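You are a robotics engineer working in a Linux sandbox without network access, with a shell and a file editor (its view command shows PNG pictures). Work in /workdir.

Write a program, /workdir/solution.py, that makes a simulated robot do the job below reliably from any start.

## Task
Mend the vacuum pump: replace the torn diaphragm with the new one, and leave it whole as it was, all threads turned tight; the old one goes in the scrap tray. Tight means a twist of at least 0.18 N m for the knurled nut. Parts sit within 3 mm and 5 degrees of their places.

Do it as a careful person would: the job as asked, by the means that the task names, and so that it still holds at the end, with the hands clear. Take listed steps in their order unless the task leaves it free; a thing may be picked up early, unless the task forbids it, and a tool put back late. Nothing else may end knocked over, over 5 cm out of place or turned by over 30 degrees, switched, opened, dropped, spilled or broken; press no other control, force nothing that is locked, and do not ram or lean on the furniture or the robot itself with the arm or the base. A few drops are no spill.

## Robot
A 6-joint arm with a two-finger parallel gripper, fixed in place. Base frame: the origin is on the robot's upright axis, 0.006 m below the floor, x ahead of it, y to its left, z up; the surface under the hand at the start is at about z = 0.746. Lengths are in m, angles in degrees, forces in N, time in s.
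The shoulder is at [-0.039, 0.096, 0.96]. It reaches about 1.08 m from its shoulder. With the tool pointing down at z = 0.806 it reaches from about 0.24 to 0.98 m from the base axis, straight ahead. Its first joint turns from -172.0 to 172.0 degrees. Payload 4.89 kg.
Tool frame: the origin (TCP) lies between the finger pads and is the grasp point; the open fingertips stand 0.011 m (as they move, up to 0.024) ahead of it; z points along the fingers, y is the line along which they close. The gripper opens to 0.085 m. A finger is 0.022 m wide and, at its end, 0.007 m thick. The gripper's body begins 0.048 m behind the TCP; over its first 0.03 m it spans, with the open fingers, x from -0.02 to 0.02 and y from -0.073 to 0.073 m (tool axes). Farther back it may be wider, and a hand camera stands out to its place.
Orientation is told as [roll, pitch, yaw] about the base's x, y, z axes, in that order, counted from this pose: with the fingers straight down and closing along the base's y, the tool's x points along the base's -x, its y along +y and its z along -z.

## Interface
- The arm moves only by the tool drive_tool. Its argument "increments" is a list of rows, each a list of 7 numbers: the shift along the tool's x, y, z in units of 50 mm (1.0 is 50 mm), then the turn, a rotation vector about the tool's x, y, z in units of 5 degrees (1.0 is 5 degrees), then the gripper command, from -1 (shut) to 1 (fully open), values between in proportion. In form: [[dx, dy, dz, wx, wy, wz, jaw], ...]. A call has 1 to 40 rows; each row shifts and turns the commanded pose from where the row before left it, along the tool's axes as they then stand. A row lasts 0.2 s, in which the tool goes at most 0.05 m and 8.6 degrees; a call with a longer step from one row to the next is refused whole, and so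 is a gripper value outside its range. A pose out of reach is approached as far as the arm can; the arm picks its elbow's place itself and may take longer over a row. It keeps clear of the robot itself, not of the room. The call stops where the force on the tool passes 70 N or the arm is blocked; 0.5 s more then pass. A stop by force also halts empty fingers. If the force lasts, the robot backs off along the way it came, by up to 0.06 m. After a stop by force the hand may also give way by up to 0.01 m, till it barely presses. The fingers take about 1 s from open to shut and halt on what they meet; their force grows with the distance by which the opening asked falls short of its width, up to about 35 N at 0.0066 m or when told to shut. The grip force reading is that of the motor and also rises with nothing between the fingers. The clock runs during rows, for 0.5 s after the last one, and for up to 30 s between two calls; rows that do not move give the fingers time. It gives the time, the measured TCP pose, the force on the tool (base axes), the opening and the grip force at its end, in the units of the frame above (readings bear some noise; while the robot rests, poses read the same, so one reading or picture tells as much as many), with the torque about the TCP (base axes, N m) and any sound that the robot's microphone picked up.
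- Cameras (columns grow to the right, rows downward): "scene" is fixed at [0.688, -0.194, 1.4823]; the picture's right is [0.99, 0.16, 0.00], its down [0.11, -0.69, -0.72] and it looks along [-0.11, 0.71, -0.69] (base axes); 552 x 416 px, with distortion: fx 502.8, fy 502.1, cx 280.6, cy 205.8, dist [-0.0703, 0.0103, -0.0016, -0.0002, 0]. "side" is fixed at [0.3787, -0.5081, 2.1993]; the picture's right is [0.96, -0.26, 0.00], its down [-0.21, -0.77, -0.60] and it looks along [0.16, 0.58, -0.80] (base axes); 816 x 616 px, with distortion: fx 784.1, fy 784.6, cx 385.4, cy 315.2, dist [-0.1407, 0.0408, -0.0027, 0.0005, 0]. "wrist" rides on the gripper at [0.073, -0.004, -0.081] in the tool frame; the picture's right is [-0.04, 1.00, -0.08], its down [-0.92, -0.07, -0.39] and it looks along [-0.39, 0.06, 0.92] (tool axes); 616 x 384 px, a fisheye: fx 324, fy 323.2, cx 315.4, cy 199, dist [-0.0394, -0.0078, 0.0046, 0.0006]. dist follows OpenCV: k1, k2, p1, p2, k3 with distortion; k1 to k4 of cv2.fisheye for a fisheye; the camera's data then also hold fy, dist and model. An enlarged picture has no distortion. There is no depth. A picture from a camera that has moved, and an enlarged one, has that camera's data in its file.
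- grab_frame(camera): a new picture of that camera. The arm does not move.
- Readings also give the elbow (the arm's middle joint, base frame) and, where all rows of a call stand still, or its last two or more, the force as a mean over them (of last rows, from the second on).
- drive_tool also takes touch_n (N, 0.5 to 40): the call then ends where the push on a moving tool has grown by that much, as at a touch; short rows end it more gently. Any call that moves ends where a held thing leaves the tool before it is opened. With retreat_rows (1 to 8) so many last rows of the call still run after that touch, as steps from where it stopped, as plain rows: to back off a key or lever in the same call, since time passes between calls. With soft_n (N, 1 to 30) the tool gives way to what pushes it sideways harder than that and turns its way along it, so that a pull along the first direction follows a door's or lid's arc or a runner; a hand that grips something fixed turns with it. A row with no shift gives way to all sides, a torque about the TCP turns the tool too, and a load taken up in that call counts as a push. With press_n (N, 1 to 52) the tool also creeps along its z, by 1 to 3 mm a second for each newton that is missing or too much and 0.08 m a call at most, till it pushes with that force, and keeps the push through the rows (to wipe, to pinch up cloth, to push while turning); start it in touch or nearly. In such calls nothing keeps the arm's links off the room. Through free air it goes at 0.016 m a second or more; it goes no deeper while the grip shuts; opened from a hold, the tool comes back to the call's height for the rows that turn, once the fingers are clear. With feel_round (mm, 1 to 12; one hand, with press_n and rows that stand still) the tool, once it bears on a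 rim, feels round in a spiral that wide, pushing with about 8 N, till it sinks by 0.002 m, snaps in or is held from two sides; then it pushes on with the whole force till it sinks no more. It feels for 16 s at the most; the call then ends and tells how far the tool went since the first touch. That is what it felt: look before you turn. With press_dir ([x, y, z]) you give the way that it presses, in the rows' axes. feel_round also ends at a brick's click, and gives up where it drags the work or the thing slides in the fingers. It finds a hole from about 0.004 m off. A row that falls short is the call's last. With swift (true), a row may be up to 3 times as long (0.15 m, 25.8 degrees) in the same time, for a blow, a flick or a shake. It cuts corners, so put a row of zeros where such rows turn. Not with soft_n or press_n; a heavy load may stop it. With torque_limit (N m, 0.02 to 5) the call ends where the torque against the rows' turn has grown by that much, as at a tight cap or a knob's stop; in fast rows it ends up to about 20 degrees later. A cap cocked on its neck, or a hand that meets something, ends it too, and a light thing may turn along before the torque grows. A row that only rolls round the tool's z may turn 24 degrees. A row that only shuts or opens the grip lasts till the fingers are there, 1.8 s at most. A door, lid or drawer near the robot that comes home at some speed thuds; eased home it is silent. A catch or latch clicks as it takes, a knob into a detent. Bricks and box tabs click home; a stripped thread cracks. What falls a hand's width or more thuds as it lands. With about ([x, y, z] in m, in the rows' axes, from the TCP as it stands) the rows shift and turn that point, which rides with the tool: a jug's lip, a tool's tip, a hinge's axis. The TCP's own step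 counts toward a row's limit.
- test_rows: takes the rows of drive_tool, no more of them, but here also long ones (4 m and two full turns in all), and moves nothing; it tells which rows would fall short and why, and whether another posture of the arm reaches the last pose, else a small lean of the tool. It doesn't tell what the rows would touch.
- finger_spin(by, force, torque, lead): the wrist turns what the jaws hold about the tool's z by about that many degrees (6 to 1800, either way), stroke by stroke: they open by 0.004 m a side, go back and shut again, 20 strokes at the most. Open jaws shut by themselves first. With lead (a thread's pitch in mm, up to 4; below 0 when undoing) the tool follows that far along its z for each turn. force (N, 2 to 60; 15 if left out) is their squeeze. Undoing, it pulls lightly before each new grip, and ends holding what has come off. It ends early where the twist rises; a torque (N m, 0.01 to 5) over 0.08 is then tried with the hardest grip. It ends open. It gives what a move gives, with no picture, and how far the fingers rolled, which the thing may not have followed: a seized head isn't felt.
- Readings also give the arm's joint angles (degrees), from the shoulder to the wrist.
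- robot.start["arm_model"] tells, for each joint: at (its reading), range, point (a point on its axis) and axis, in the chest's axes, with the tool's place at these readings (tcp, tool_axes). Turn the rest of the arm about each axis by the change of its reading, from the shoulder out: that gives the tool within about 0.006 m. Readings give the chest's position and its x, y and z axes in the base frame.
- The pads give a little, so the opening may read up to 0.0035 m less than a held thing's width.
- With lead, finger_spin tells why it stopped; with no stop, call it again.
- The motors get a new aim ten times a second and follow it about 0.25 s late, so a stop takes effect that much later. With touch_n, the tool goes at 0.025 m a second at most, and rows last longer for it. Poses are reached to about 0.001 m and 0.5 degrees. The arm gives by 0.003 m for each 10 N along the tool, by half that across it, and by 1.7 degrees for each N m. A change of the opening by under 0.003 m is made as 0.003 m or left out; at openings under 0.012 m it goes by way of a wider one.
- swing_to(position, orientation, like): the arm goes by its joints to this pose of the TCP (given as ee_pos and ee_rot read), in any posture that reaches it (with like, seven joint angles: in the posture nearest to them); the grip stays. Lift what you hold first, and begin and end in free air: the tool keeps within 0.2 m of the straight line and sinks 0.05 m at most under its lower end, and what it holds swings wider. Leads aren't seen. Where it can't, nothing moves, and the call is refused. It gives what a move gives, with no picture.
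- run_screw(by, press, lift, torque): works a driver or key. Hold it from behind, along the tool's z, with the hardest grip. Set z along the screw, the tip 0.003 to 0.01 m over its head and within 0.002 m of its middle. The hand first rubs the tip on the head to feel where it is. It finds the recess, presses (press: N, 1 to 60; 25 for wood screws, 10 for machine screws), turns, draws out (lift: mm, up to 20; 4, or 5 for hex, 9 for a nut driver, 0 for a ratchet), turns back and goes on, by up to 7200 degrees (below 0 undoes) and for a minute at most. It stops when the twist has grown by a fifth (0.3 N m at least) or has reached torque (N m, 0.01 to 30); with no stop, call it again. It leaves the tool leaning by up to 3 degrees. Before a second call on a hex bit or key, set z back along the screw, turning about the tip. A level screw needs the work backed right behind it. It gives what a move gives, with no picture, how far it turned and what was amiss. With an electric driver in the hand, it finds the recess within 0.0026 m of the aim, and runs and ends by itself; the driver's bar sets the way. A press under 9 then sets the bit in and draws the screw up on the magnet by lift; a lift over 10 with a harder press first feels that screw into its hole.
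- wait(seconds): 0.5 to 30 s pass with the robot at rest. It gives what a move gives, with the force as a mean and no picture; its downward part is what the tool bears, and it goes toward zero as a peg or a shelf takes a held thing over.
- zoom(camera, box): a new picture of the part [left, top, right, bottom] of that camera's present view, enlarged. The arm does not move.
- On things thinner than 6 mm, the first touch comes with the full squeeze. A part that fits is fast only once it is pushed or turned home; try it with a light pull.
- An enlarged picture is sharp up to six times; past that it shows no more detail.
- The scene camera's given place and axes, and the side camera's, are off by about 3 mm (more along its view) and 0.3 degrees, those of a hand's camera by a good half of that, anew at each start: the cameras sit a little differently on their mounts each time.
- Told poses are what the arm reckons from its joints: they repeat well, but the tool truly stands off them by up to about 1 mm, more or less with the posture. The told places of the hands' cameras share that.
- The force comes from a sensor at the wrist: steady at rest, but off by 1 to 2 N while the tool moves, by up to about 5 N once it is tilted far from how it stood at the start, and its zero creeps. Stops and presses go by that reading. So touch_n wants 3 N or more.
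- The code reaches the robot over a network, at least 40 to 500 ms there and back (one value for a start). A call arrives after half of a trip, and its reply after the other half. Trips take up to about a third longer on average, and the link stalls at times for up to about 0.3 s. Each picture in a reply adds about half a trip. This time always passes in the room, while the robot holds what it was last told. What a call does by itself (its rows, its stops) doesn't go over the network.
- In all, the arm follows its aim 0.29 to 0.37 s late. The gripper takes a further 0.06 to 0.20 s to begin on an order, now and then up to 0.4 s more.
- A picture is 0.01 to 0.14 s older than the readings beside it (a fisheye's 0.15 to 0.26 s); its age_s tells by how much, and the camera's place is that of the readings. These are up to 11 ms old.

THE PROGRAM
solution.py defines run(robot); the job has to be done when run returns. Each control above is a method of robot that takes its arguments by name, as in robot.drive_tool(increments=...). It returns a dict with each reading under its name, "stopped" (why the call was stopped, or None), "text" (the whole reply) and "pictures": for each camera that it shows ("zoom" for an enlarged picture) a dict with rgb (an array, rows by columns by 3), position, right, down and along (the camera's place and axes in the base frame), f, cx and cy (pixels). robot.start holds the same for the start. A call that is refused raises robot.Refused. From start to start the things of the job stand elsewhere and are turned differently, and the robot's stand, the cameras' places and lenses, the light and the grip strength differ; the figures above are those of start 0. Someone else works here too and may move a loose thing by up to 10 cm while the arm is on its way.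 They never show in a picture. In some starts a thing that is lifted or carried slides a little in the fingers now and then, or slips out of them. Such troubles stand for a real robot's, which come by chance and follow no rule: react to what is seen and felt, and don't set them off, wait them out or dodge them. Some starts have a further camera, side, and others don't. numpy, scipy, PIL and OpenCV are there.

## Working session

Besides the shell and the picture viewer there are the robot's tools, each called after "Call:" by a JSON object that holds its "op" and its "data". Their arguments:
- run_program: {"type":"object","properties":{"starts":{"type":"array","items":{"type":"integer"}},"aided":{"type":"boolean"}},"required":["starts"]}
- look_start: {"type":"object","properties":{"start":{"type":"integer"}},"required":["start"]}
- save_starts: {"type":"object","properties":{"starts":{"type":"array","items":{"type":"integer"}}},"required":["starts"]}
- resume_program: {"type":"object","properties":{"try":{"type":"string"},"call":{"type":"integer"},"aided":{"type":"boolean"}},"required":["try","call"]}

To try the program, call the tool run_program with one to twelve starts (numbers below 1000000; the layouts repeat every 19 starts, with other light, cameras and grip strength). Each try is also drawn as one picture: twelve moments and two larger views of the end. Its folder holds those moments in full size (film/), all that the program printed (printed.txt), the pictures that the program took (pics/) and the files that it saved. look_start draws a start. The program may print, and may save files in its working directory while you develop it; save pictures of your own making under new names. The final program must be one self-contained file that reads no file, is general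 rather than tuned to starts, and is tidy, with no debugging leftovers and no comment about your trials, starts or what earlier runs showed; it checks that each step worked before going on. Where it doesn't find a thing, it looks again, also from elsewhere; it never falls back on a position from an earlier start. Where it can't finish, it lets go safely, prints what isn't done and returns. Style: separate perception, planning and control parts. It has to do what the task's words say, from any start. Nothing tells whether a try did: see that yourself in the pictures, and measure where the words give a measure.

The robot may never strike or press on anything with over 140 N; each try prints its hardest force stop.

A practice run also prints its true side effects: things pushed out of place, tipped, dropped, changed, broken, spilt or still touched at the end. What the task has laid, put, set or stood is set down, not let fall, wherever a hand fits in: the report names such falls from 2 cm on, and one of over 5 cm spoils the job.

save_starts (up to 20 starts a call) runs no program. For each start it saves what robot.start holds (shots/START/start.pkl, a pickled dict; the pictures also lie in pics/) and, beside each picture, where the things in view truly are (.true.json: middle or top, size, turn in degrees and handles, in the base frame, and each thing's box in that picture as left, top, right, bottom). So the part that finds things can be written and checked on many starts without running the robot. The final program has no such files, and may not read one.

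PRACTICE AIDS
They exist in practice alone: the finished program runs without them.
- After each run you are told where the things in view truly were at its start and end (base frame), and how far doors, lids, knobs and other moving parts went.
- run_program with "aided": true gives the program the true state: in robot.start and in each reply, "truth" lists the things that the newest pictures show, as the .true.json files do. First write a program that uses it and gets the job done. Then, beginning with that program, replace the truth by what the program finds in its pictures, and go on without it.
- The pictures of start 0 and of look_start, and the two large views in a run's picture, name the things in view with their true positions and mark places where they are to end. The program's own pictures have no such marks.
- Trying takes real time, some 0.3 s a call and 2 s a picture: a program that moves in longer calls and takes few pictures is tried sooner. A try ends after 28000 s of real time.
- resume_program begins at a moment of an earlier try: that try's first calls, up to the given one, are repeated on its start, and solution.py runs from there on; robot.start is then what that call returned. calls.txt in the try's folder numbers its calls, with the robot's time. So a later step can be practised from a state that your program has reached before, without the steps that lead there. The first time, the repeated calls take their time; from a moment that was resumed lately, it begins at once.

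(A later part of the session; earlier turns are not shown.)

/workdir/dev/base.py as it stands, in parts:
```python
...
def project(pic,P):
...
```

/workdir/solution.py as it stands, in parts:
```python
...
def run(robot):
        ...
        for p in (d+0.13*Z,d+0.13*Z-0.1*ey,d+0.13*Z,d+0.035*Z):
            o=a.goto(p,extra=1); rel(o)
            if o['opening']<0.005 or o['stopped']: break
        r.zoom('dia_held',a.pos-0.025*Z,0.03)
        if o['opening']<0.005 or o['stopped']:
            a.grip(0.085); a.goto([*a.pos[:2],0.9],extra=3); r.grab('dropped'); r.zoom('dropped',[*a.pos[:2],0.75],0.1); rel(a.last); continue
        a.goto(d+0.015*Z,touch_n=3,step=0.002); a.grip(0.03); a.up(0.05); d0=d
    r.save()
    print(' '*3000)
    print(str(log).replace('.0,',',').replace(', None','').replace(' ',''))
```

Call:
{"op": "run_program", "data": {"starts": [1,2,3,4], "aided": true}}

```text
start 1: the program ran to its end; ended at 95 s after 73 calls; force stops 0; side effects: none; picture: runs/008_start1/film.png
truly, at the start (base frame, m): new diaphragm middle [0.582, -0.171, 0.748], turned 44.0 degrees; pump head middle [0.616, -0.069, 0.803], turned -89.0 degrees; knurled nut middle [0.615, -0.03, 0.825], turned 19.0 degrees; knurled nut middle [0.623, -0.093, 0.824], turned 25.0 degrees; scrap tray top [0.707, -0.203, 0.743], turned 152.0 degrees; pump leaflet middle [0.914, -0.023, 0.882], turned -90.0 degrees; scrap tray middle [0.707, -0.203, 0.752], turned 152.0 degrees
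truly, at the end (base frame, m): new diaphragm middle [0.581, -0.173, 0.748], turned 44.0 degrees; pump head middle [0.616, -0.069, 0.803], turned -89.0 degrees; knurled nut middle [0.615, -0.03, 0.825], turned 19.0 degrees; knurled nut middle [0.623, -0.093, 0.824], turned 25.0 degrees; scrap tray top [0.707, -0.203, 0.743], turned 152.0 degrees; scrap tray middle [0.707, -0.203, 0.752], turned 152.0 degrees; yellow banana plug middle [0.584, -0.34, 0.745], turned 81.0 degrees; brown banana plug middle [0.659, -0.323, 0.745], turned 60.0 degrees; blue banana plug middle [0.613, -0.423, 0.745], turned 98.0 degrees; red banana plug middle [0.524, -0.429, 0.745], turned 129.0 degrees; white banana plug middle [0.688, -0.453, 0.745], turned 105.0 degrees; pump leaflet middle [0.914, -0.023, 0.882], turned -90.0 degrees
                                                                                                                                                                                                                                                                                                                                                                                                                                                                                                                                                                                                                                                                                                                                                                                                                                                                                                                                                                                                                                                                                                                                                                                                                                                                                                                                                                                                                                                                                                                                                                                                                                  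                                                                                                                                                                                                                                                                                                                                                                                                                                                                                        
[('at',[0,0,0.0]),(0,-0,24,0,0.0128),(-0,-0,24,0,0.0128),(-0,-0,23,0,0.0128),(0,-0,23,0,0.0128),(-0,-0,24,0,0.0128),('at',[0,0,0.0]),(1,-1,24,0,0.0128),(1,-0,24,0,0.0128),(1,-0,24,0,0.0128),(1,-1,24,0,0.0128),(1,-0,24,0,0.0128),('at',[-1,-1,0.0]),(-0,-1,24,0,0.0128),(-1,-0,24,0,0.0128),(-1,-0,24,0,0.0128),(0,0,24,0,0.0128),(-1,-0,23,0,0.0128),('at',[0,0,0.0]),(1,-1,24,0,0.0128),(1,-1,24,0,0.0128),(0,-1,24,0,0.0128),(1,-0,24,0,0.0128),(0,0,24,0,0.0128)]

start 2: the program ran to its end; ended at 103 s after 73 calls; force stops 0; side effects: none; picture: runs/008_start2/film.png
truly, at the start (base frame, m): new diaphragm middle [0.408, -0.15, 0.756], turned -149.0 degrees; pump head middle [0.547, -0.228, 0.815], turned -89.0 degrees; knurled nut middle [0.546, -0.186, 0.838], turned -89.0 degrees; knurled nut middle [0.555, -0.254, 0.838], turned -89.0 degrees; scrap tray top [0.533, -0.415, 0.75], turned -81.0 degrees; scrap tray middle [0.533, -0.415, 0.759], turned -81.0 degrees; pump leaflet middle [0.835, -0.219, 0.877], turned -92.0 degrees; brown banana plug middle [0.619, -0.486, 0.752], turned 103.0 degrees; red banana plug middle [0.448, -0.485, 0.752], turned 40.0 degrees; yellow banana plug middle [0.502, -0.531, 0.752], turned 91.0 degrees; blue banana plug middle [0.552, -0.579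, 0.752], turned 115.0 degrees
truly, at the end (base frame, m): new diaphragm middle [0.407, -0.15, 0.756], turned -149.0 degrees; pump head middle [0.547, -0.228, 0.815], turned -89.0 degrees; knurled nut middle [0.546, -0.186, 0.838], turned -89.0 degrees; knurled nut middle [0.555, -0.254, 0.838], turned -89.0 degrees; scrap tray top [0.533, -0.415, 0.75], turned -81.0 degrees; scrap tray middle [0.533, -0.415, 0.759], turned -81.0 degrees; red banana plug middle [0.448, -0.485, 0.752], turned 40.0 degrees; yellow banana plug middle [0.502, -0.531, 0.752], turned 91.0 degrees; brown banana plug middle [0.619, -0.486, 0.752], turned 103.0 degrees; pump leaflet middle [0.835, -0.219, 0.877], turned -92.0 degrees
                                                                                                                                                                                                                                                                                                                                                                                                                                                                                                                                                                                                                                                                                                                                                                                                                                                                                                                                                                                                                                                                                                                                                                                                                                                                                                                                                                                                                                                                                                                                                                                                                                                                                                                                           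                                                                                                                                                                                                                                                                                                                                                                                                        
[('at',[0,0,0.0]),(-0,-0,24,0,0.0136),(-0,0,24,0,0.0136),(-1,0,24,0,0.0136),(-0,0,24,0,0.0136),(-0,0,24,0,0.0136),('at',[0,0,0.0]),(-0,0,24,0,0.014),(-1,0,24,0,0.014),(-0,-0,24,0,0.014),(-1,0,23,0,0.014),(0,0,24,0,0.014),('at',[0,0,0.0]),(0,-1,24,0,0.014),(0,0,24,0,0.014),(0,0,24,0,0.014),(0,0,24,0,0.014),(0,-0,24,0,0.014),('at',[0,0,0.0]),(0,-0,24,0,0.014),(1,-0,24,0,0.014),(1,0,23,0,0.014),(1,-0,24,0,0.014),(1,-0,23,0,0.014)]

start 3: the program ran to its end; ended at 99 s after 73 calls; force stops 0; side effects: none; picture: runs/008_start3/film.png
truly, at the start (base frame, m): new diaphragm middle [0.378, -0.387, 0.759], turned 66.0 degrees; pump head middle [0.562, -0.063, 0.819], turned -84.0 degrees; knurled nut middle [0.558, -0.02, 0.842], turned -84.0 degrees; knurled nut middle [0.573, -0.089, 0.844], turned 87.0 degrees; scrap tray top [0.513, -0.246, 0.752], turned 123.0 degrees; pump leaflet middle [0.794, 0.015, 0.892], turned -74.0 degrees; scrap tray middle [0.513, -0.246, 0.76], turned 123.0 degrees
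truly, at the end (base frame, m): new diaphragm middle [0.378, -0.387, 0.759], turned 66.0 degrees; pump head middle [0.562, -0.063, 0.819], turned -84.0 degrees; knurled nut middle [0.558, -0.02, 0.842], turned -84.0 degrees; knurled nut middle [0.573, -0.089, 0.844], turned 87.0 degrees; scrap tray top [0.513, -0.246, 0.752], turned 123.0 degrees; red banana plug middle [0.498, -0.398, 0.754], turned 118.0 degrees; yellow banana plug middle [0.55, -0.37, 0.754], turned 96.0 degrees; scrap tray middle [0.513, -0.246, 0.76], turned 123.0 degrees; blue banana plug middle [0.593, -0.419, 0.754], turned 107.0 degrees; brown banana plug middle [0.608, -0.331, 0.754], turned 92.0 degrees; white banana plug middle [0.674, -0.363, 0.754], turned 49.0 degrees
                                                                                                                                                                                                                                                                                                                                                                                                                                                                                                                                                                                                                                                                                                                                                                                                                                                                                                                                                                                                                                                                                                                                                                                                                                                                                                                                                                                                                                                                                                                                                                                                                                                                                                     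                                                                                                                                                                                                                                                                                                                                                                                                                         
[('at',[0,0,0.0]),(-0,-0,24,0,0.0139),(-0,0,23,0,0.0139),(-1,-0,24,0,0.0139),(-0,0,23,0,0.0139),(-0,-0,24,0,0.0139),('at',[0,0,0.0]),(0,-0,24,0,0.0139),(0,-0,23,0,0.0139),(0,-0,24,0,0.0139),(-0,0,24,0,0.0139),(0,0,23,0,0.0139),('at',[0,0,0.0]),(1,0,24,0,0.0139),(1,0,24,0,0.0139),(0,-0,24,0,0.0139),(-0,-0,24,0,0.0139),(0,0,24,0,0.0139),('at',[0,0,0.0]),(-0,-0,24,0,0.0139),(-0,-0,23,0,0.0139),(-0,-0,24,0,0.0139),(-0,-0,24,0,0.0139),(0,0,23,0,0.0139)]

start 4: the program ran to its end; ended at 106 s after 73 calls; force stops 0; side effects: none; picture: runs/008_start4/film.png
truly, at the start (base frame, m): new diaphragm middle [0.663, -0.202, 0.758], turned 30.0 degrees; pump head middle [0.561, -0.395, 0.819], turned -95.0 degrees; knurled nut middle [0.565, -0.35, 0.843], turned -95.0 degrees; knurled nut middle [0.567, -0.423, 0.845], turned 15.0 degrees; scrap tray top [0.435, -0.481, 0.751], turned -153.0 degrees; scrap tray middle [0.435, -0.481, 0.759], turned -153.0 degrees; red banana plug middle [0.4, -0.735, 0.753], turned 38.0 degrees
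truly, at the end (base frame, m): new diaphragm middle [0.662, -0.202, 0.758], turned 29.0 degrees; pump head middle [0.561, -0.395, 0.819], turned -95.0 degrees; knurled nut middle [0.565, -0.35, 0.843], turned -95.0 degrees; knurled nut middle [0.567, -0.423, 0.845], turned 15.0 degrees; scrap tray top [0.435, -0.481, 0.751], turned -153.0 degrees; pump leaflet middle [0.872, -0.426, 0.89], turned -97.0 degrees; scrap tray middle [0.435, -0.481, 0.759], turned -153.0 degrees
                                                                                                                                                                                                                                                                                                                                                                                                                                                                                                                                                                                                                                                                                                                                                                                                                                                                                                                                                                                                                                                                                                                                                                                                                                                                                                                                                                                                                                                                                                                                                                                                                                                                                                                                                                                                                                                                                                                                                                                             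                                                                                                                                          
[('at',[0,0,0.0]),(2,0,24,0,0.0145),(2,0,25,0,0.0145),(1,0,25,0,0.0145),(2,-0,24,0,0.0145),(2,-0,25,0,0.0145),('at',[-1,0,0.0]),(1,1,24,0,0.0145),(0,0,24,0,0.0145),(0,-0,24,0,0.0145),(-0,0,24,0,0.0145),(0,-0,24,0,0.0145),('at',[0,0,0.0]),(0,-0,24,0,0.0145),(1,-0,24,0,0.0145),(0,-0,24,0,0.0145),(-0,0,24,0,0.0145),(1,0,24,0,0.0145),('at',[0,0,0.0]),(-0,0,24,0,0.0145),(0,0,24,0,0.0145),(-1,0,24,0,0.0145),(-0,0,24,0,0.0145),(-0,0,24,0,0.0145)]
```

```bash
cd /workdir; python3 - <<'E'
s=open('solution.py').read()
s=s.replace("    print(' '*3000)\n","    print(str(log))\n    print(' '*3000)\n")
s=s.replace("print(str(log).replace('.0,',',')","print(str([(i,l) for i,l in enumerate(log) if (l[0]=='at' and max(map(abs,l[1]))>2) or (l[0]!='at' and (abs(l[0])>1 or abs(l[2]-24)>1 or l[3]>0 or l[5]))]).replace('.0,',',')")
open('solution.py','w').write(s)
E
```

```text
(no output)
```

Call:
{"op": "run_program", "data": {"starts": [5,6,7,8,9,10,11,12,13,14,15,16], "aided": true}}

```text
start 5: the program ran to its end; ended at 130 s after 73 calls; force stops 0; side effects: none; picture: runs/009_start5/film.png
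truly, at the start (base frame, m): new diaphragm middle [0.736, -0.205, 0.756], turned -31.0 degrees; pump head middle [0.575, -0.229, 0.819], turned -94.0 degrees; knurled nut middle [0.578, -0.184, 0.844], turned 134.0 degrees; knurled nut middle [0.582, -0.257, 0.844], turned 125.0 degrees; scrap tray top [0.646, -0.343, 0.752], turned 169.0 degrees; red banana plug middle [0.438, -0.538, 0.751], turned 83.0 degrees
truly, at the end (base frame, m): new diaphragm middle [0.738, -0.206, 0.756], turned -30.0 degrees; pump head middle [0.575, -0.229, 0.819], turned -94.0 degrees; knurled nut middle [0.578, -0.184, 0.844], turned 134.0 degrees; knurled nut middle [0.582, -0.257, 0.844], turned 125.0 degrees; scrap tray top [0.646, -0.343, 0.752], turned 169.0 degrees; pump leaflet middle [0.893, -0.176, 0.876], turned -91.0 degrees; scrap tray middle [0.646, -0.343, 0.761], turned 169.0 degrees; brown banana plug middle [0.595, -0.512, 0.751], turned 60.0 degrees; white banana plug middle [0.634, -0.574, 0.751], turned 61.0 degrees; yellow banana plug middle [0.513, -0.528, 0.751], turned 86.0 degrees; blue banana plug middle [0.552, -0.558, 0.751], turned 101.0 degrees
                                                                                                                                                                                                                                                                                                                                                                                                                                                                                                                                                                                                                                                                                                                                                                                                                                                                                                                                                                                                                                                                                                                                                                                                                                                         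                                                                                                                                                                                                                                                                                                                                                                                                                                                                                                                                                                                                                                                                                                                                                                                                                                                                                                                                                                                                                                                                                                                                                                                                                                                                                                                                       
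[]

start 6: the program ran to its end; ended at 98 s after 73 calls; force stops 0; side effects: none; picture: runs/009_start6/film.png
truly, at the start (base frame, m): new diaphragm middle [0.261, 0.363, 0.751], turned 49.0 degrees; pump head middle [0.135, 0.529, 0.808], turned -4.0 degrees; knurled nut middle [0.094, 0.532, 0.83], turned -4.0 degrees; knurled nut middle [0.16, 0.535, 0.831], turned -114.0 degrees; scrap tray top [0.327, 0.52, 0.745], turned 165.0 degrees; red banana plug middle [0.457, 0.36, 0.747], turned 156.0 degrees; yellow banana plug middle [0.436, 0.462, 0.747], turned 176.0 degrees; blue banana plug middle [0.499, 0.451, 0.747], turned -142.0 degrees; brown banana plug middle [0.442, 0.534, 0.747], turned 176.0 degrees; scrap tray middle [0.327, 0.52, 0.753], turned 165.0 degrees; white banana plug middle [0.429, 0.597, 0.747], turned -151.0 degrees
truly, at the end (base frame, m): new diaphragm middle [0.26, 0.362, 0.751], turned 50.0 degrees; pump head middle [0.135, 0.529, 0.808], turned -4.0 degrees; knurled nut middle [0.094, 0.532, 0.83], turned -4.0 degrees; knurled nut middle [0.16, 0.535, 0.831], turned -114.0 degrees; scrap tray top [0.327, 0.52, 0.745], turned 165.0 degrees; scrap tray middle [0.327, 0.52, 0.753], turned 165.0 degrees; red banana plug middle [0.457, 0.36, 0.747], turned 156.0 degrees; yellow banana plug middle [0.436, 0.462, 0.747], turned 176.0 degrees; brown banana plug middle [0.442, 0.534, 0.747], turned 176.0 degrees; blue banana plug middle [0.499, 0.451, 0.747], turned -142.0 degrees; white banana plug middle [0.429, 0.597, 0.747], turned -151.0 degrees
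                                                                                                                                                                                                                                                                                                                                                                                                                                                                                                                                                                                                                                                                                                                                                                                                                                                                                                                                                                                                                                                                                                                                                                                                                                                                                                                                                                                                                                                                                                                                                                                                                                                                                                                                                                                                                                                                                                                                                                                                                                                                                                                                                                                                                                                                                                                                                                                                                                                                                                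                                                                                                
[]

start 7: the program ran to its end; ended at 131 s after 73 calls; force stops 0; side effects: none; picture: runs/009_start7/film.png
truly, at the start (base frame, m): new diaphragm middle [0.8, -0.454, 0.741], turned 134.0 degrees; pump head middle [0.58, -0.185, 0.801], turned -101.0 degrees; knurled nut middle [0.588, -0.143, 0.825], turned -101.0 degrees; knurled nut middle [0.584, -0.213, 0.825], turned -101.0 degrees; scrap tray top [0.58, -0.339, 0.735], turned -113.0 degrees; pump leaflet middle [0.859, -0.145, 0.858], turned -107.0 degrees
truly, at the end (base frame, m): new diaphragm middle [0.801, -0.453, 0.741], turned 135.0 degrees; pump head middle [0.58, -0.185, 0.801], turned -101.0 degrees; knurled nut middle [0.588, -0.143, 0.825], turned -101.0 degrees; knurled nut middle [0.584, -0.213, 0.825], turned -101.0 degrees; scrap tray top [0.58, -0.339, 0.735], turned -113.0 degrees; white banana plug middle [0.623, -0.469, 0.737], turned 52.0 degrees; brown banana plug middle [0.579, -0.526, 0.737], turned 89.0 degrees; scrap tray middle [0.58, -0.339, 0.743], turned -113.0 degrees; wiring chart middle [0.805, -0.738, 0.864], turned -101.0 degrees; blue banana plug middle [0.514, -0.498, 0.737], turned 79.0 degrees; pump leaflet middle [0.859, -0.145, 0.858], turned -107.0 degrees; yellow banana plug middle [0.494, -0.454, 0.737], turned 49.0 degrees; red banana plug middle [0.44, -0.446, 0.737], turned 64.0 degrees
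                                                                                                                                                                                                                                                                                                                                                                                                                                                                                                                                                                                                                                                                                                                                                                                                                                                                                                                                                                                                                                                                                                                                                                                                                                                                                                                                                                                                                                                                                                                                                                                                                                                                                                                                                                                                                                                                                                                                                                                                                                                                                                                                                                                                                                                                                                                                                                                                                                                                                                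                                                                                                
[]

start 8: the program ran to its end; ended at 110 s after 73 calls; force stops 0; side effects: none; picture: runs/009_start8/film.png
truly, at the start (base frame, m): new diaphragm middle [0.589, -0.289, 0.747], turned -155.0 degrees; pump head middle [0.597, -0.071, 0.807], turned -91.0 degrees; knurled nut middle [0.598, -0.028, 0.83], turned -91.0 degrees; knurled nut middle [0.605, -0.098, 0.83], turned -91.0 degrees; scrap tray top [0.702, -0.139, 0.741], turned -116.0 degrees; scrap tray middle [0.702, -0.139, 0.75], turned -116.0 degrees; yellow banana plug middle [0.534, -0.311, 0.742], turned 133.0 degrees; pump leaflet middle [0.891, -0.039, 0.86], turned -92.0 degrees; white banana plug middle [0.691, -0.368, 0.742], turned 101.0 degrees; red banana plug middle [0.445, -0.384, 0.742], turned 76.0 degrees; brown banana plug middle [0.652, -0.393, 0.742], turned 126.0 degrees
truly, at the end (base frame, m): new diaphragm middle [0.589, -0.289, 0.747], turned -159.0 degrees; pump head middle [0.597, -0.071, 0.807], turned -91.0 degrees; knurled nut middle [0.598, -0.028, 0.83], turned -91.0 degrees; knurled nut middle [0.605, -0.098, 0.83], turned -91.0 degrees; scrap tray top [0.702, -0.139, 0.741], turned -116.0 degrees; yellow banana plug middle [0.534, -0.311, 0.742], turned 133.0 degrees; brown banana plug middle [0.652, -0.393, 0.742], turned 126.0 degrees; white banana plug middle [0.691, -0.368, 0.742], turned 101.0 degrees; blue banana plug middle [0.591, -0.442, 0.742], turned 126.0 degrees; red banana plug middle [0.445, -0.384, 0.742], turned 76.0 degrees; scrap tray middle [0.702, -0.139, 0.75], turned -116.0 degrees; pump leaflet middle [0.891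, -0.039, 0.86], turned -92.0 degrees; wiring chart middle [0.911, -0.579, 0.867], turned -91.0 degrees
                                                                                                                                                                                                                                                                                                                                                                                                                                                                                                                                                                                                                                                                                                                                                                                                                                                                                                                                                                                                                                                                                                                                                                                                                                                                                                                                                                                                                                                                                                                                                                                                                                                                                                                                                                                                                                                                                                                                                                                                                                                                                                                                                                                                                                                                                                                                                                                        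                                                                                       
[(4,(-1,-0,24,1,0.014)),(9,(-0,1,24,2,0.014)),(10,(-0,-0,23,2,0.014)),(11,(0,1,24,2,0.014)),(22,(-1,0,23,1,0.014))]

start 9: the program ran to its end; ended at 99 s after 73 calls; force stops 0; side effects: none; picture: runs/009_start9/film.png
truly, at the start (base frame, m): new diaphragm middle [0.71, -0.163, 0.744], turned -54.0 degrees; pump head middle [0.713, 0.255, 0.806], turned -52.0 degrees; knurled nut middle [0.686, 0.291, 0.831], turned -52.0 degrees; knurled nut middle [0.737, 0.238, 0.831], turned -52.0 degrees; scrap tray top [0.777, 0.336, 0.736], turned 123.0 degrees; scrap tray middle [0.777, 0.336, 0.745], turned 123.0 degrees; yellow banana plug middle [0.838, 0.011, 0.738], turned 108.0 degrees; red banana plug middle [0.821, -0.062, 0.738], turned 144.0 degrees
truly, at the end (base frame, m): new diaphragm middle [0.711, -0.164, 0.744], turned -54.0 degrees; pump head middle [0.713, 0.255, 0.806], turned -52.0 degrees; knurled nut middle [0.686, 0.291, 0.831], turned -52.0 degrees; knurled nut middle [0.737, 0.238, 0.831], turned -52.0 degrees; scrap tray top [0.777, 0.336, 0.736], turned 123.0 degrees; red banana plug middle [0.821, -0.062, 0.738], turned 144.0 degrees; yellow banana plug middle [0.838, 0.011, 0.738], turned 108.0 degrees; blue banana plug middle [0.898, -0.042, 0.738], turned 154.0 degrees; brown banana plug middle [0.921, 0.034, 0.738], turned 128.0 degrees; white banana plug middle [1.003, 0.038, 0.738], turned 90.0 degrees
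                                                                                                                                                                                                                                                                                                                                                                                                                                                                                                                                                                                                                                                                                                                                                                                                                                                                                                                                                                                                                                                                                                                                                                                                                                                                                                                                                                                                                                                                                                                                                                                                                                                                                                                                                                                                                                                                                                                                                                                                                                                                                                                                                                                                                                                                                                                                                                                                                                                                           
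[(1,(-0,1,26,0,0.0143)),(2,(-1,0,26,0,0.0143)),(3,(-1,-0,26,0,0.0143)),(4,(-1,0,26,0,0.0143)),(10,(-0,-0,26,0,0.0143))]

start 10: the program ran to its end; ended at 97 s after 73 calls; force stops 0; side effects: none; picture: runs/009_start10/film.png
truly, at the start (base frame, m): new diaphragm middle [0.33, 0.028, 0.758], turned 38.0 degrees; pump head middle [0.584, 0.044, 0.813], turned -78.0 degrees; knurled nut middle [0.576, 0.083, 0.835], turned -78.0 degrees; knurled nut middle [0.597, 0.021, 0.836], turned -94.0 degrees; scrap tray top [0.634, -0.098, 0.752], turned 21.0 degrees; yellow banana plug middle [0.596, -0.229, 0.754], turned 92.0 degrees; red banana plug middle [0.532, -0.248, 0.754], turned 74.0 degrees; scrap tray middle [0.634, -0.098, 0.76], turned 21.0 degrees; brown banana plug middle [0.668, -0.235, 0.754], turned 84.0 degrees; blue banana plug middle [0.644, -0.325, 0.754], turned 88.0 degrees; white banana plug middle [0.734, -0.315, 0.754], turned 155.0 degrees
truly, at the end (base frame, m): new diaphragm middle [0.354, 0.031, 0.758], turned 37.0 degrees; pump head middle [0.584, 0.044, 0.813], turned -78.0 degrees; knurled nut middle [0.576, 0.083, 0.835], turned -78.0 degrees; knurled nut middle [0.597, 0.021, 0.836], turned -94.0 degrees; scrap tray top [0.634, -0.098, 0.752], turned 21.0 degrees; scrap tray middle [0.634, -0.098, 0.76], turned 21.0 degrees; red banana plug middle [0.532, -0.248, 0.754], turned 74.0 degrees; yellow banana plug middle [0.596, -0.229, 0.754], turned 92.0 degrees; brown banana plug middle [0.668, -0.235, 0.754], turned 84.0 degrees
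                                                                                                                                                                                                                                                                                                                                                                                                                                                                                                                                                                                                                                                                                                                                                                                                                                                                                                                                                                                                                                                                                                                                                                                                                                                                                                                                                                                                                                                                                                                                                                                                                                                                                                                                                                                                                                                                                                                                                                                                                                                                                                                                                                                                                                                                                                                                                                                                                                                                                                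                                                                           
[(6,('at',[23,4,0.0]))]

start 11: the program ran to its end; ended at 106 s after 73 calls; force stops 0; side effects: none; picture: runs/009_start11/film.png
truly, at the start (base frame, m): new diaphragm middle [0.633, -0.575, 0.742], turned -23.0 degrees; pump head middle [0.595, -0.149, 0.8], turned -82.0 degrees; knurled nut middle [0.589, -0.107, 0.824], turned -59.0 degrees; knurled nut middle [0.606, -0.173, 0.823], turned -82.0 degrees; scrap tray top [0.656, -0.326, 0.737], turned 101.0 degrees; red banana plug middle [0.509, -0.44, 0.738], turned 94.0 degrees; yellow banana plug middle [0.586, -0.443, 0.738], turned 112.0 degrees; scrap tray middle [0.656, -0.326, 0.746], turned 101.0 degrees; blue banana plug middle [0.63, -0.468, 0.738], turned 98.0 degrees; brown banana plug middle [0.663, -0.447, 0.738], turned 98.0 degrees; white banana plug middle [0.73, -0.5, 0.738], turned 112.0 degrees
truly, at the end (base frame, m): new diaphragm middle [0.634, -0.576, 0.742], turned -22.0 degrees; pump head middle [0.595, -0.149, 0.8], turned -82.0 degrees; knurled nut middle [0.589, -0.107, 0.824], turned -59.0 degrees; knurled nut middle [0.606, -0.173, 0.823], turned -82.0 degrees; scrap tray top [0.656, -0.326, 0.737], turned 101.0 degrees; blue banana plug middle [0.63, -0.468, 0.738], turned 98.0 degrees; white banana plug middle [0.73, -0.5, 0.738], turned 112.0 degrees; brown banana plug middle [0.663, -0.447, 0.738], turned 98.0 degrees; yellow banana plug middle [0.586, -0.443, 0.738], turned 112.0 degrees; red banana plug middle [0.509, -0.44, 0.738], turned 94.0 degrees; scrap tray middle [0.656, -0.326, 0.746], turned 101.0 degrees; wiring chart middle [0.971, -0.593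, 0.874], turned -81.0 degrees
                                                                                                                                                                                                                                                                                                                                                                                                                                                                                                                                                                                                                                                                                                                                                                                                                                                                                                                                                                                                                                                                                                                                                                                                                                                                                                                                                                                                                                                                                                                                                                                                                                                                                                                                                                                                                                                                                                                                                                                                                                                                                                                                                                                                                                                                                                                                                                                                                                                                 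                                                                                                                               
[]

start 12: the program ran to its end; ended at 119 s after 73 calls; force stops 0; side effects: none; picture: runs/009_start12/film.png
truly, at the start (base frame, m): new diaphragm middle [0.691, -0.064, 0.749], turned -145.0 degrees; pump head middle [0.556, -0.236, 0.807], turned -95.0 degrees; knurled nut middle [0.56, -0.194, 0.831], turned 57.0 degrees; knurled nut middle [0.562, -0.263, 0.83], turned -95.0 degrees; scrap tray top [0.392, -0.24, 0.742], turned -64.0 degrees; pump leaflet middle [0.855, -0.232, 0.877], turned -94.0 degrees
truly, at the end (base frame, m): new diaphragm middle [0.691, -0.064, 0.749], turned -145.0 degrees; pump head middle [0.556, -0.236, 0.807], turned -95.0 degrees; knurled nut middle [0.56, -0.194, 0.831], turned 57.0 degrees; knurled nut middle [0.562, -0.263, 0.83], turned -95.0 degrees; scrap tray top [0.392, -0.24, 0.742], turned -64.0 degrees; pump leaflet middle [0.855, -0.232, 0.877], turned -94.0 degrees; scrap tray middle [0.392, -0.24, 0.751], turned -64.0 degrees
                                                                                                                                                                                                                                                                                                                                                                                                                                                                                                                                                                                                                                                                                                                                                                                                                                                                                                                                                                                                                                                                                                                                                                                                                                                                            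                                                                                                                                                                                                                                                                                                                                                                                                                                                                                                                                                                                                                                                                                                                                                                                                                                                                                                                                                                                                                                                                                                                                                                                                                                                                                                                    
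[]

start 13: the program ran to its end; ended at 134 s after 73 calls; force stops 0; side effects: none; picture: runs/009_start13/film.png
truly, at the start (base frame, m): new diaphragm middle [0.847, -0.11, 0.756], turned -126.0 degrees; pump head middle [0.667, -0.148, 0.809], turned -97.0 degrees; knurled nut middle [0.671, -0.109, 0.832], turned -90.0 degrees; knurled nut middle [0.671, -0.172, 0.832], turned -66.0 degrees; scrap tray top [0.725, -0.318, 0.751], turned -135.0 degrees; yellow banana plug middle [0.592, -0.409, 0.752], turned 83.0 degrees; red banana plug middle [0.54, -0.426, 0.752], turned 105.0 degrees; scrap tray middle [0.725, -0.318, 0.76], turned -135.0 degrees; blue banana plug middle [0.622, -0.468, 0.752], turned 83.0 degrees; brown banana plug middle [0.66, -0.456, 0.752], turned 83.0 degrees; white banana plug middle [0.719, -0.489, 0.752], turned 114.0 degrees
truly, at the end (base frame, m): new diaphragm middle [0.847, -0.11, 0.756], turned -125.0 degrees; pump head middle [0.667, -0.148, 0.809], turned -97.0 degrees; knurled nut middle [0.671, -0.109, 0.832], turned -90.0 degrees; knurled nut middle [0.671, -0.172, 0.832], turned -66.0 degrees; scrap tray top [0.725, -0.318, 0.751], turned -135.0 degrees; pump leaflet middle [0.979, -0.206, 0.871], turned -101.0 degrees; scrap tray middle [0.725, -0.318, 0.76], turned -135.0 degrees; yellow banana plug middle [0.592, -0.409, 0.752], turned 83.0 degrees; brown banana plug middle [0.66, -0.456, 0.752], turned 83.0 degrees; white banana plug middle [0.719, -0.489, 0.752], turned 114.0 degrees; blue banana plug middle [0.622, -0.468, 0.752], turned 83.0 degrees
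                                                                                                                                                                                                                                                                                                                                                                                                                                                                                                                                                                                                                                                                                                                                                                                                                                                                                                                                                                                                                                                                                                                                                                                                                                                                                                                                                                                                                                                                                                                                                                                                                                                                                                                                                                                                                                                                                                                                                                                                                                                                                                                                                                                                                                                                                                                                                                                                                                                                                                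                                                                                                
[]

start 14: the program ran to its end; ended at 107 s after 73 calls; force stops 0; side effects: none; picture: runs/009_start14/film.png
truly, at the start (base frame, m): new diaphragm middle [0.731, 0.242, 0.744], turned 135.0 degrees; pump head middle [0.41, 0.596, 0.801], turned -11.0 degrees; knurled nut middle [0.369, 0.603, 0.824], turned -11.0 degrees; knurled nut middle [0.436, 0.599, 0.824], turned -147.0 degrees; scrap tray top [0.549, 0.593, 0.738], turned -118.0 degrees
truly, at the end (base frame, m): new diaphragm middle [0.731, 0.242, 0.744], turned 135.0 degrees; pump head middle [0.41, 0.596, 0.801], turned -11.0 degrees; knurled nut middle [0.369, 0.603, 0.824], turned -11.0 degrees; knurled nut middle [0.436, 0.599, 0.824], turned -147.0 degrees; scrap tray top [0.549, 0.593, 0.738], turned -118.0 degrees; red banana plug middle [0.678, 0.444, 0.74], turned 115.0 degrees; yellow banana plug middle [0.73, 0.484, 0.74], turned 154.0 degrees; blue banana plug middle [0.673, 0.548, 0.74], turned 130.0 degrees; brown banana plug middle [0.724, 0.587, 0.74], turned -150.0 degrees; scrap tray middle [0.549, 0.593, 0.746], turned -118.0 degrees; white banana plug middle [0.705, 0.64, 0.74], turned 102.0 degrees
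                                                                                                                                                                                                                                                                                                                                                                                                                                                                                                                                                                                                                                                                                                                                                                                                                                                                                                                                                                                                                                                                                                                                                                                                                                                                                                                                                                                                                                                                                                                                                                                                                                                                                                                                                                                                                                                                                                                                                                                                                                                                                                                                                                                                                                                                                                                                                                                                                                                                                                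                                                                                                
[]

start 15: the program ran to its end; ended at 110 s after 73 calls; force stops 0; side effects: none; picture: runs/009_start15/film.png
truly, at the start (base frame, m): new diaphragm middle [0.413, 0.019, 0.741], turned 135.0 degrees; pump head middle [0.601, -0.061, 0.803], turned -90.0 degrees; knurled nut middle [0.601, -0.017, 0.827], turned -90.0 degrees; knurled nut middle [0.61, -0.089, 0.829], turned 92.0 degrees; scrap tray top [0.711, -0.163, 0.734], turned -87.0 degrees; yellow banana plug middle [0.572, -0.325, 0.736], turned 117.0 degrees; red banana plug middle [0.503, -0.439, 0.736], turned 34.0 degrees; brown banana plug middle [0.627, -0.321, 0.736], turned 86.0 degrees; blue banana plug middle [0.596, -0.421, 0.736], turned 96.0 degrees; white banana plug middle [0.692, -0.349, 0.736], turned 97.0 degrees; scrap tray middle [0.711, -0.163, 0.743], turned -87.0 degrees
truly, at the end (base frame, m): new diaphragm middle [0.415, 0.02, 0.741], turned 135.0 degrees; pump head middle [0.601, -0.061, 0.803], turned -90.0 degrees; knurled nut middle [0.601, -0.017, 0.827], turned -90.0 degrees; knurled nut middle [0.61, -0.089, 0.829], turned 92.0 degrees; scrap tray top [0.711, -0.163, 0.734], turned -87.0 degrees; scrap tray middle [0.711, -0.163, 0.743], turned -87.0 degrees; yellow banana plug middle [0.572, -0.325, 0.736], turned 117.0 degrees; brown banana plug middle [0.627, -0.321, 0.736], turned 86.0 degrees
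                                                                                                                                                                                                                                                                                                                                                                                                                                                                                                                                                                                                                                                                                                                                                                                                                                                                                                                                                                                                                                                                                                                                                                                                                                                                                                                                                                                                                                                                                                                                                                                                                                                                                                                                                                                                                                                                                                                                                                                                                                                                                                                                                                                                                                                                                                                                                                                                                                                                                                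                                                                                                
[]

start 16: the program ran to its end; ended at 47 s after 33 calls; force stops 0; side effects: none; picture: runs/009_start16/film.png
truly, at the start (base frame, m): new diaphragm middle [0.626, -0.501, 0.754], turned -79.0 degrees; pump head middle [0.505, -0.658, 0.815], turned -177.0 degrees; knurled nut middle [0.549, -0.655, 0.84], turned -19.0 degrees; knurled nut middle [0.478, -0.667, 0.84], turned 40.0 degrees; scrap tray top [0.336, -0.726, 0.748], turned -69.0 degrees
truly, at the end (base frame, m): new diaphragm middle [0.62, -0.491, 0.76], turned 67.0 degrees; pump head middle [0.505, -0.658, 0.815], turned -177.0 degrees; knurled nut middle [0.549, -0.655, 0.84], turned -19.0 degrees; knurled nut middle [0.478, -0.667, 0.84], turned 40.0 degrees; scrap tray top [0.336, -0.726, 0.748], turned -69.0 degrees; scrap tray middle [0.336, -0.726, 0.757], turned -69.0 degrees; pump leaflet middle [0.591, -0.95, 0.886], turned -179.0 degrees
                                                                                                                                                                                                                                                                                                                                                                                                                                                                                                                                                                                                                                                                                                                                                                                                                                                                                                                                                                                                                                                                                                                                                                                                                                                                                                                                                                              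                                                                                                                                                                                                                                                                                                                                                                                                                                                                                                                                                                                                                                                                                                                                                                                                                                                                                                                                                                                                                                                              
[(2,(-3,1,112,11,0.0064)),(3,(22,20,121,127,0,'stoppedinrow1:theheldthingleftthetool;thecommandedposeisnowthemeasuredone')),(4,(9,-5,140,138,0.0853))]
```

```bash
cd /workdir; sed -n '12,20p' runs/009_start16/printed.txt | cut -c1-200; cat > dev/data.py <<'E'
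import pickle,glob,cv2,numpy as np,re
def load(path):
    D=pickle.load(open(path+'/data.pkl','rb'))
    for d in D: d['pic']['rgb']=cv2.imdecode(d['pic']['rgb'],1)
    return D
def runs(pat): return sorted(glob.glob('runs/'+pat),key=lambda p:int(re.findall(r'\d+',p)[-1]))
def tag(D,t): return [d for d in D if d['tag']==t]
def tile(ims,cols,h,out='dev/t.png',labels=None):
    o=[]
    for k,im in enumerate(ims):
        if im.ndim==2: im=np.dstack([im]*3)
        im=np.ascontiguousarray(np.clip(im,0,255).astype(np.uint8)[:,:,::-1]); s=h/im.shape[0]
        im=cv2.resize(im,(int(round(im.shape[1]*s)),h),interpolation=cv2.INTER_AREA if s<1 else cv2.INTER_CUBIC)
        if labels: cv2.putText(im,str(labels[k]),(3,14),0,0.5,(0,255,255),1)
        o.append(im)
    w=max(i.shape[1] for i in o); o=[np.pad(i,((0,0),(0,w-i.shape[1]),(0,0))) for i in o]
    while len(o)%cols: o.append(o[0]*0)
    cv2.imwrite(out,np.vstack([np.hstack(o[i:i+cols]) for i in range(0,len(o),cols)]))
E
python3 - <<'E'
import sys; sys.path.insert(0,'dev')
from data import *
D=load('runs/009_start16'); D7=load('runs/009_start7'); D11=load('runs/009_start11');D13=load('runs/009_start13')
tile([tag(D,'dropped')[1]['pic']['rgb'][150:450,150:450]]+[tag(D,t)[0]['pic']['rgb'] for t in ('survey_zoom','pump0','pump1','pump2')]+[tag(D7,t)[0]['pic']['rgb'] for t in('pump0','tray','dia_far')]+[tag(D11,'dia_far')[0]['pic']['rgb'],tag(D13,'pump1')[0]['pic']['rgb']],5,380)
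tile([tag(x,t)[0]['pic']['rgb'] for x in (D7,D13) for t in ('survey','dia_wide')],2,384,out='dev/t2.png')
E
```

```text
>> drive_ {} 31.2 0.6252 -0.5005 0.9882 R -0.1 0.1 -87.0 F -0.5 -0.8 0.0 T 0.14 -0.08 0.02 op 0.0304 0.1 
>> drive_ {} 33.8 0.6255 -0.501 0.8345 R 0.0 0.1 -87.0 F 0.3 0.1 -0.3 T 0.0 0.05 0.02 op 0.0304 0.1 
>> drive_ {} 35.1 0.6255 -0.5009 0.8345 R -0.1 0.1 -87.0 F -0.1 -0.3 -0.6 T 0.05 -0.01 0.03 op 0.0304 0.0 
>> drive_ {'touch_n': 6} 38.2 0.6253 -0.5009 0.7782 R -0.1 0.2 -87.0 F 0.0 -0.9 0.5 T 0.14 0.01 0.03 op 0.0304 0.0 
>> drive_ {} 39.8 0.6252 -0.5009 0.7782 R -0.1 0.2 -87.0 F -0.3 -0.3 0.8 T 0.05 -0.03 0.02 op 0.014 44.7 
>> drive_ {} 41.4 0.6253 -0.5006 0.8842 R -0.1 0.2 -87.0 F -0.3 -0.5 0.1 T 0.08 -0.05 0.01 op 0.0064 0.8 
>> drive_ {} 41.9 0.6253 -0.5006 0.884 R -0.1 0.2 -87.0 F -0.2 -0.5 -0.1 T 0.08 -0.02 0.01 op 0.0 32.9 stopped in row 1: the held thing left the tool; the commanded pose is now the measured one
>> drive_ {} 44.4 0.6253 -0.5006 0.884 R -0.1 0.2 -87.0 F -0.7 -0.4 0.0 T 0.06 -0.1 0.01 op 0.0853 0.1 
>> drive_ {} 46.0 0.6253 -0.5007 0.8999 R -0.1 0.2 -87.0 F -0.1 0.1 -0.5 T 0.0 -0.01 0.0 op 0.0853 0.0 
```

View /workdir/dev/t.png

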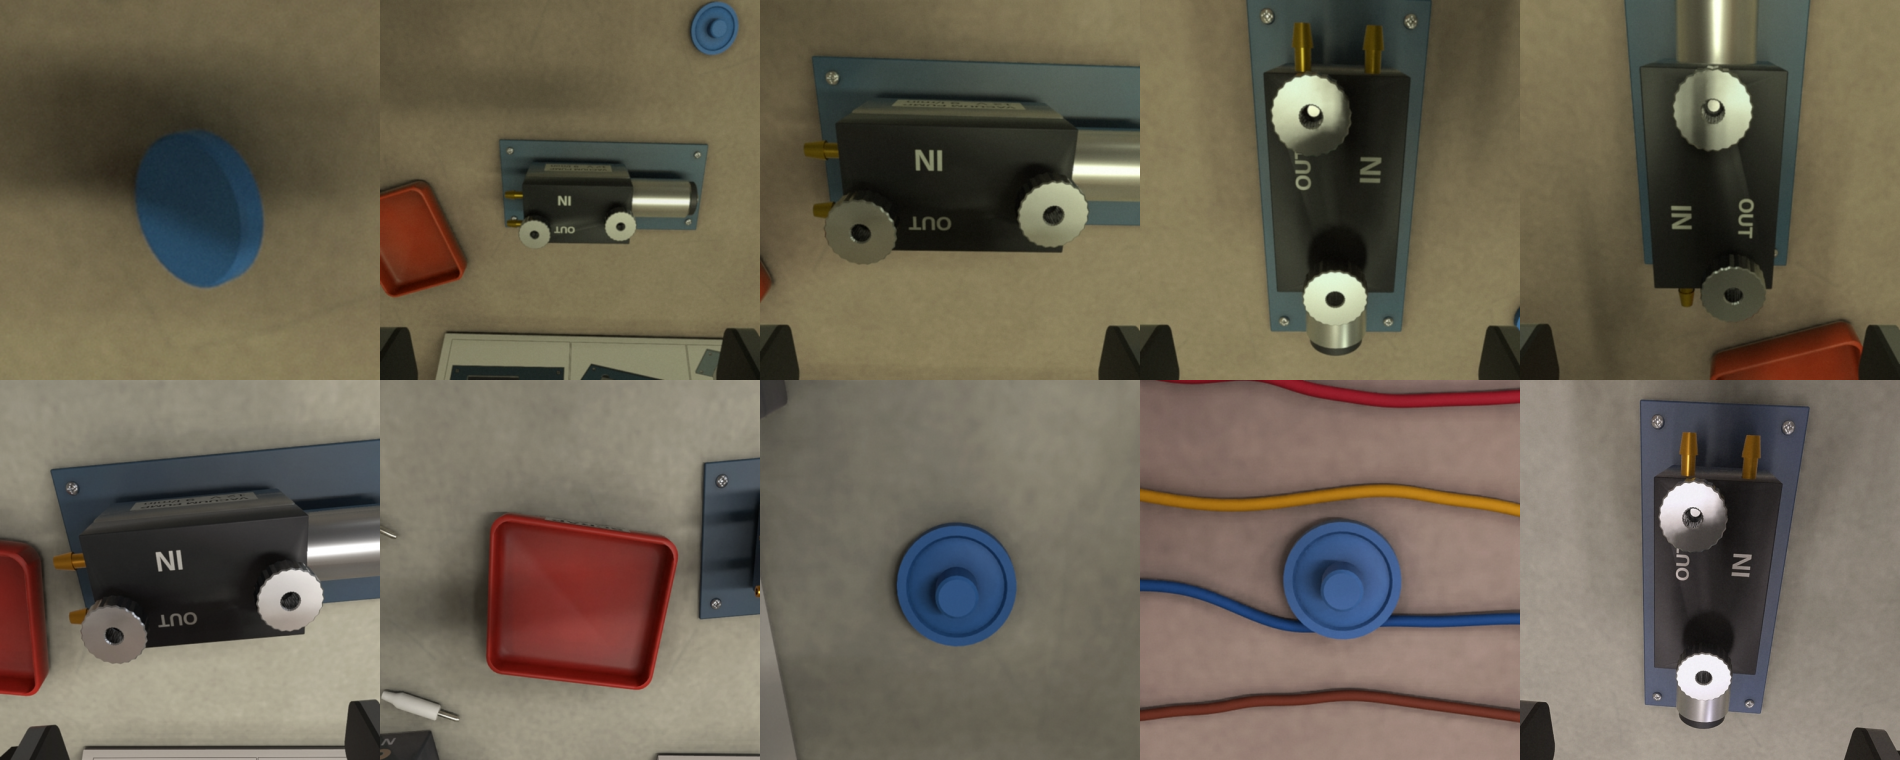

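View /workdir/dev/t2.png

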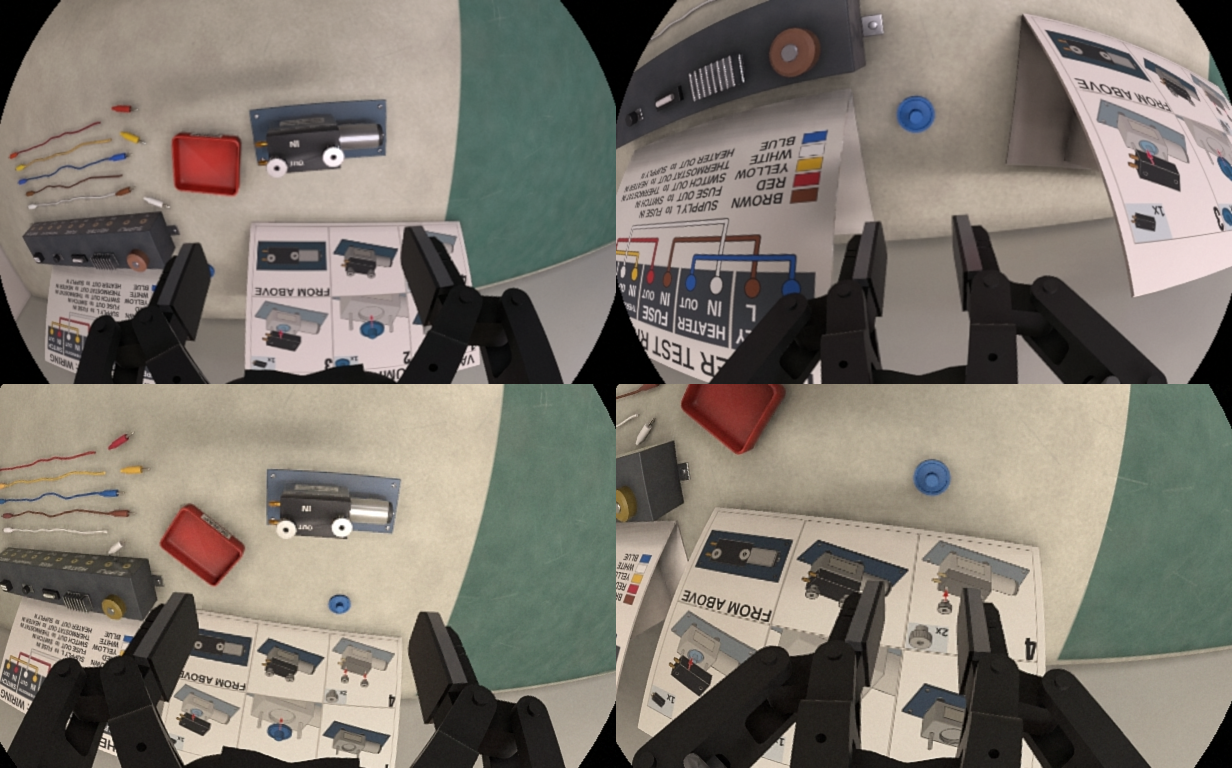

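```bash
cd /workdir; python3 - <<'E'
import sys; sys.path.insert(0,'dev')
from data import *; from base import *
D=load('runs/008_start2')
def rect(pic,c,yaw,z,xr,yr,res=0.25,s=1):
    ex=np.array([np.cos(np.radians(yaw)),np.sin(np.radians(yaw)),0]); ey=np.cross(Z,ex)
    xs=np.arange(xr[0],xr[1],res); ys=np.arange(yr[1],yr[0],-res); X,Y=np.meshgrid(xs,ys)
    P=np.array([c[0],c[1],z])+(X[...,None]*ex+Y[...,None]*ey)*s/1000
    uv=project(pic,P.reshape(-1,3)).reshape(*X.shape,2).astype(np.float32)
    im=cv2.remap(pic['rgb'],uv[...,0],uv[...,1],1)
    im=(255*(im/255.)**0.7).astype(np.uint8)
    for x in range(-200,200,10):
        for y in range(-200,200,10):
            cv2.circle(im,(int((x-xr[0])/res),int((yr[1]-y)/res)),2 if x%50==0 and y%50==0 else 1,(255,255,0) if x%50==0 or y%50==0 else (0,255,0),-1)
    return im
c=np.array([0.547,-0.228+0.008])
p=tag(D,'survey_zoom')[0]['pic']
a=rect(p,c,-89,0.749,(-130,90),(-60,60),0.3)
b=rect(tag(D,'pump1')[0]['pic'],c,-89,0.815,(-60,80),(-38,38),0.19)
def lp(f):
    j=json.load(open(f+'.json')); j={k:(np.array(v) if isinstance(v,list) else v) for k,v in j.items()}; j['rgb']=cv2.imread(f+'.png')[:,:,::-1].copy(); return j
d=rect(lp('runs/006_start0/pics/073_zoom'),[0.6438,0.4292],-56,0.8005,(-70,70),(-38,38),0.19,s=0.97)
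t=tag(D,'dia_near')[0]
e=rect(t['pic'],[0.408,-0.15],0,0.753,(-40,40),(-22,22),0.11)
tile([a,b,d,e],2,400)
E
```

```text
(no output)
```

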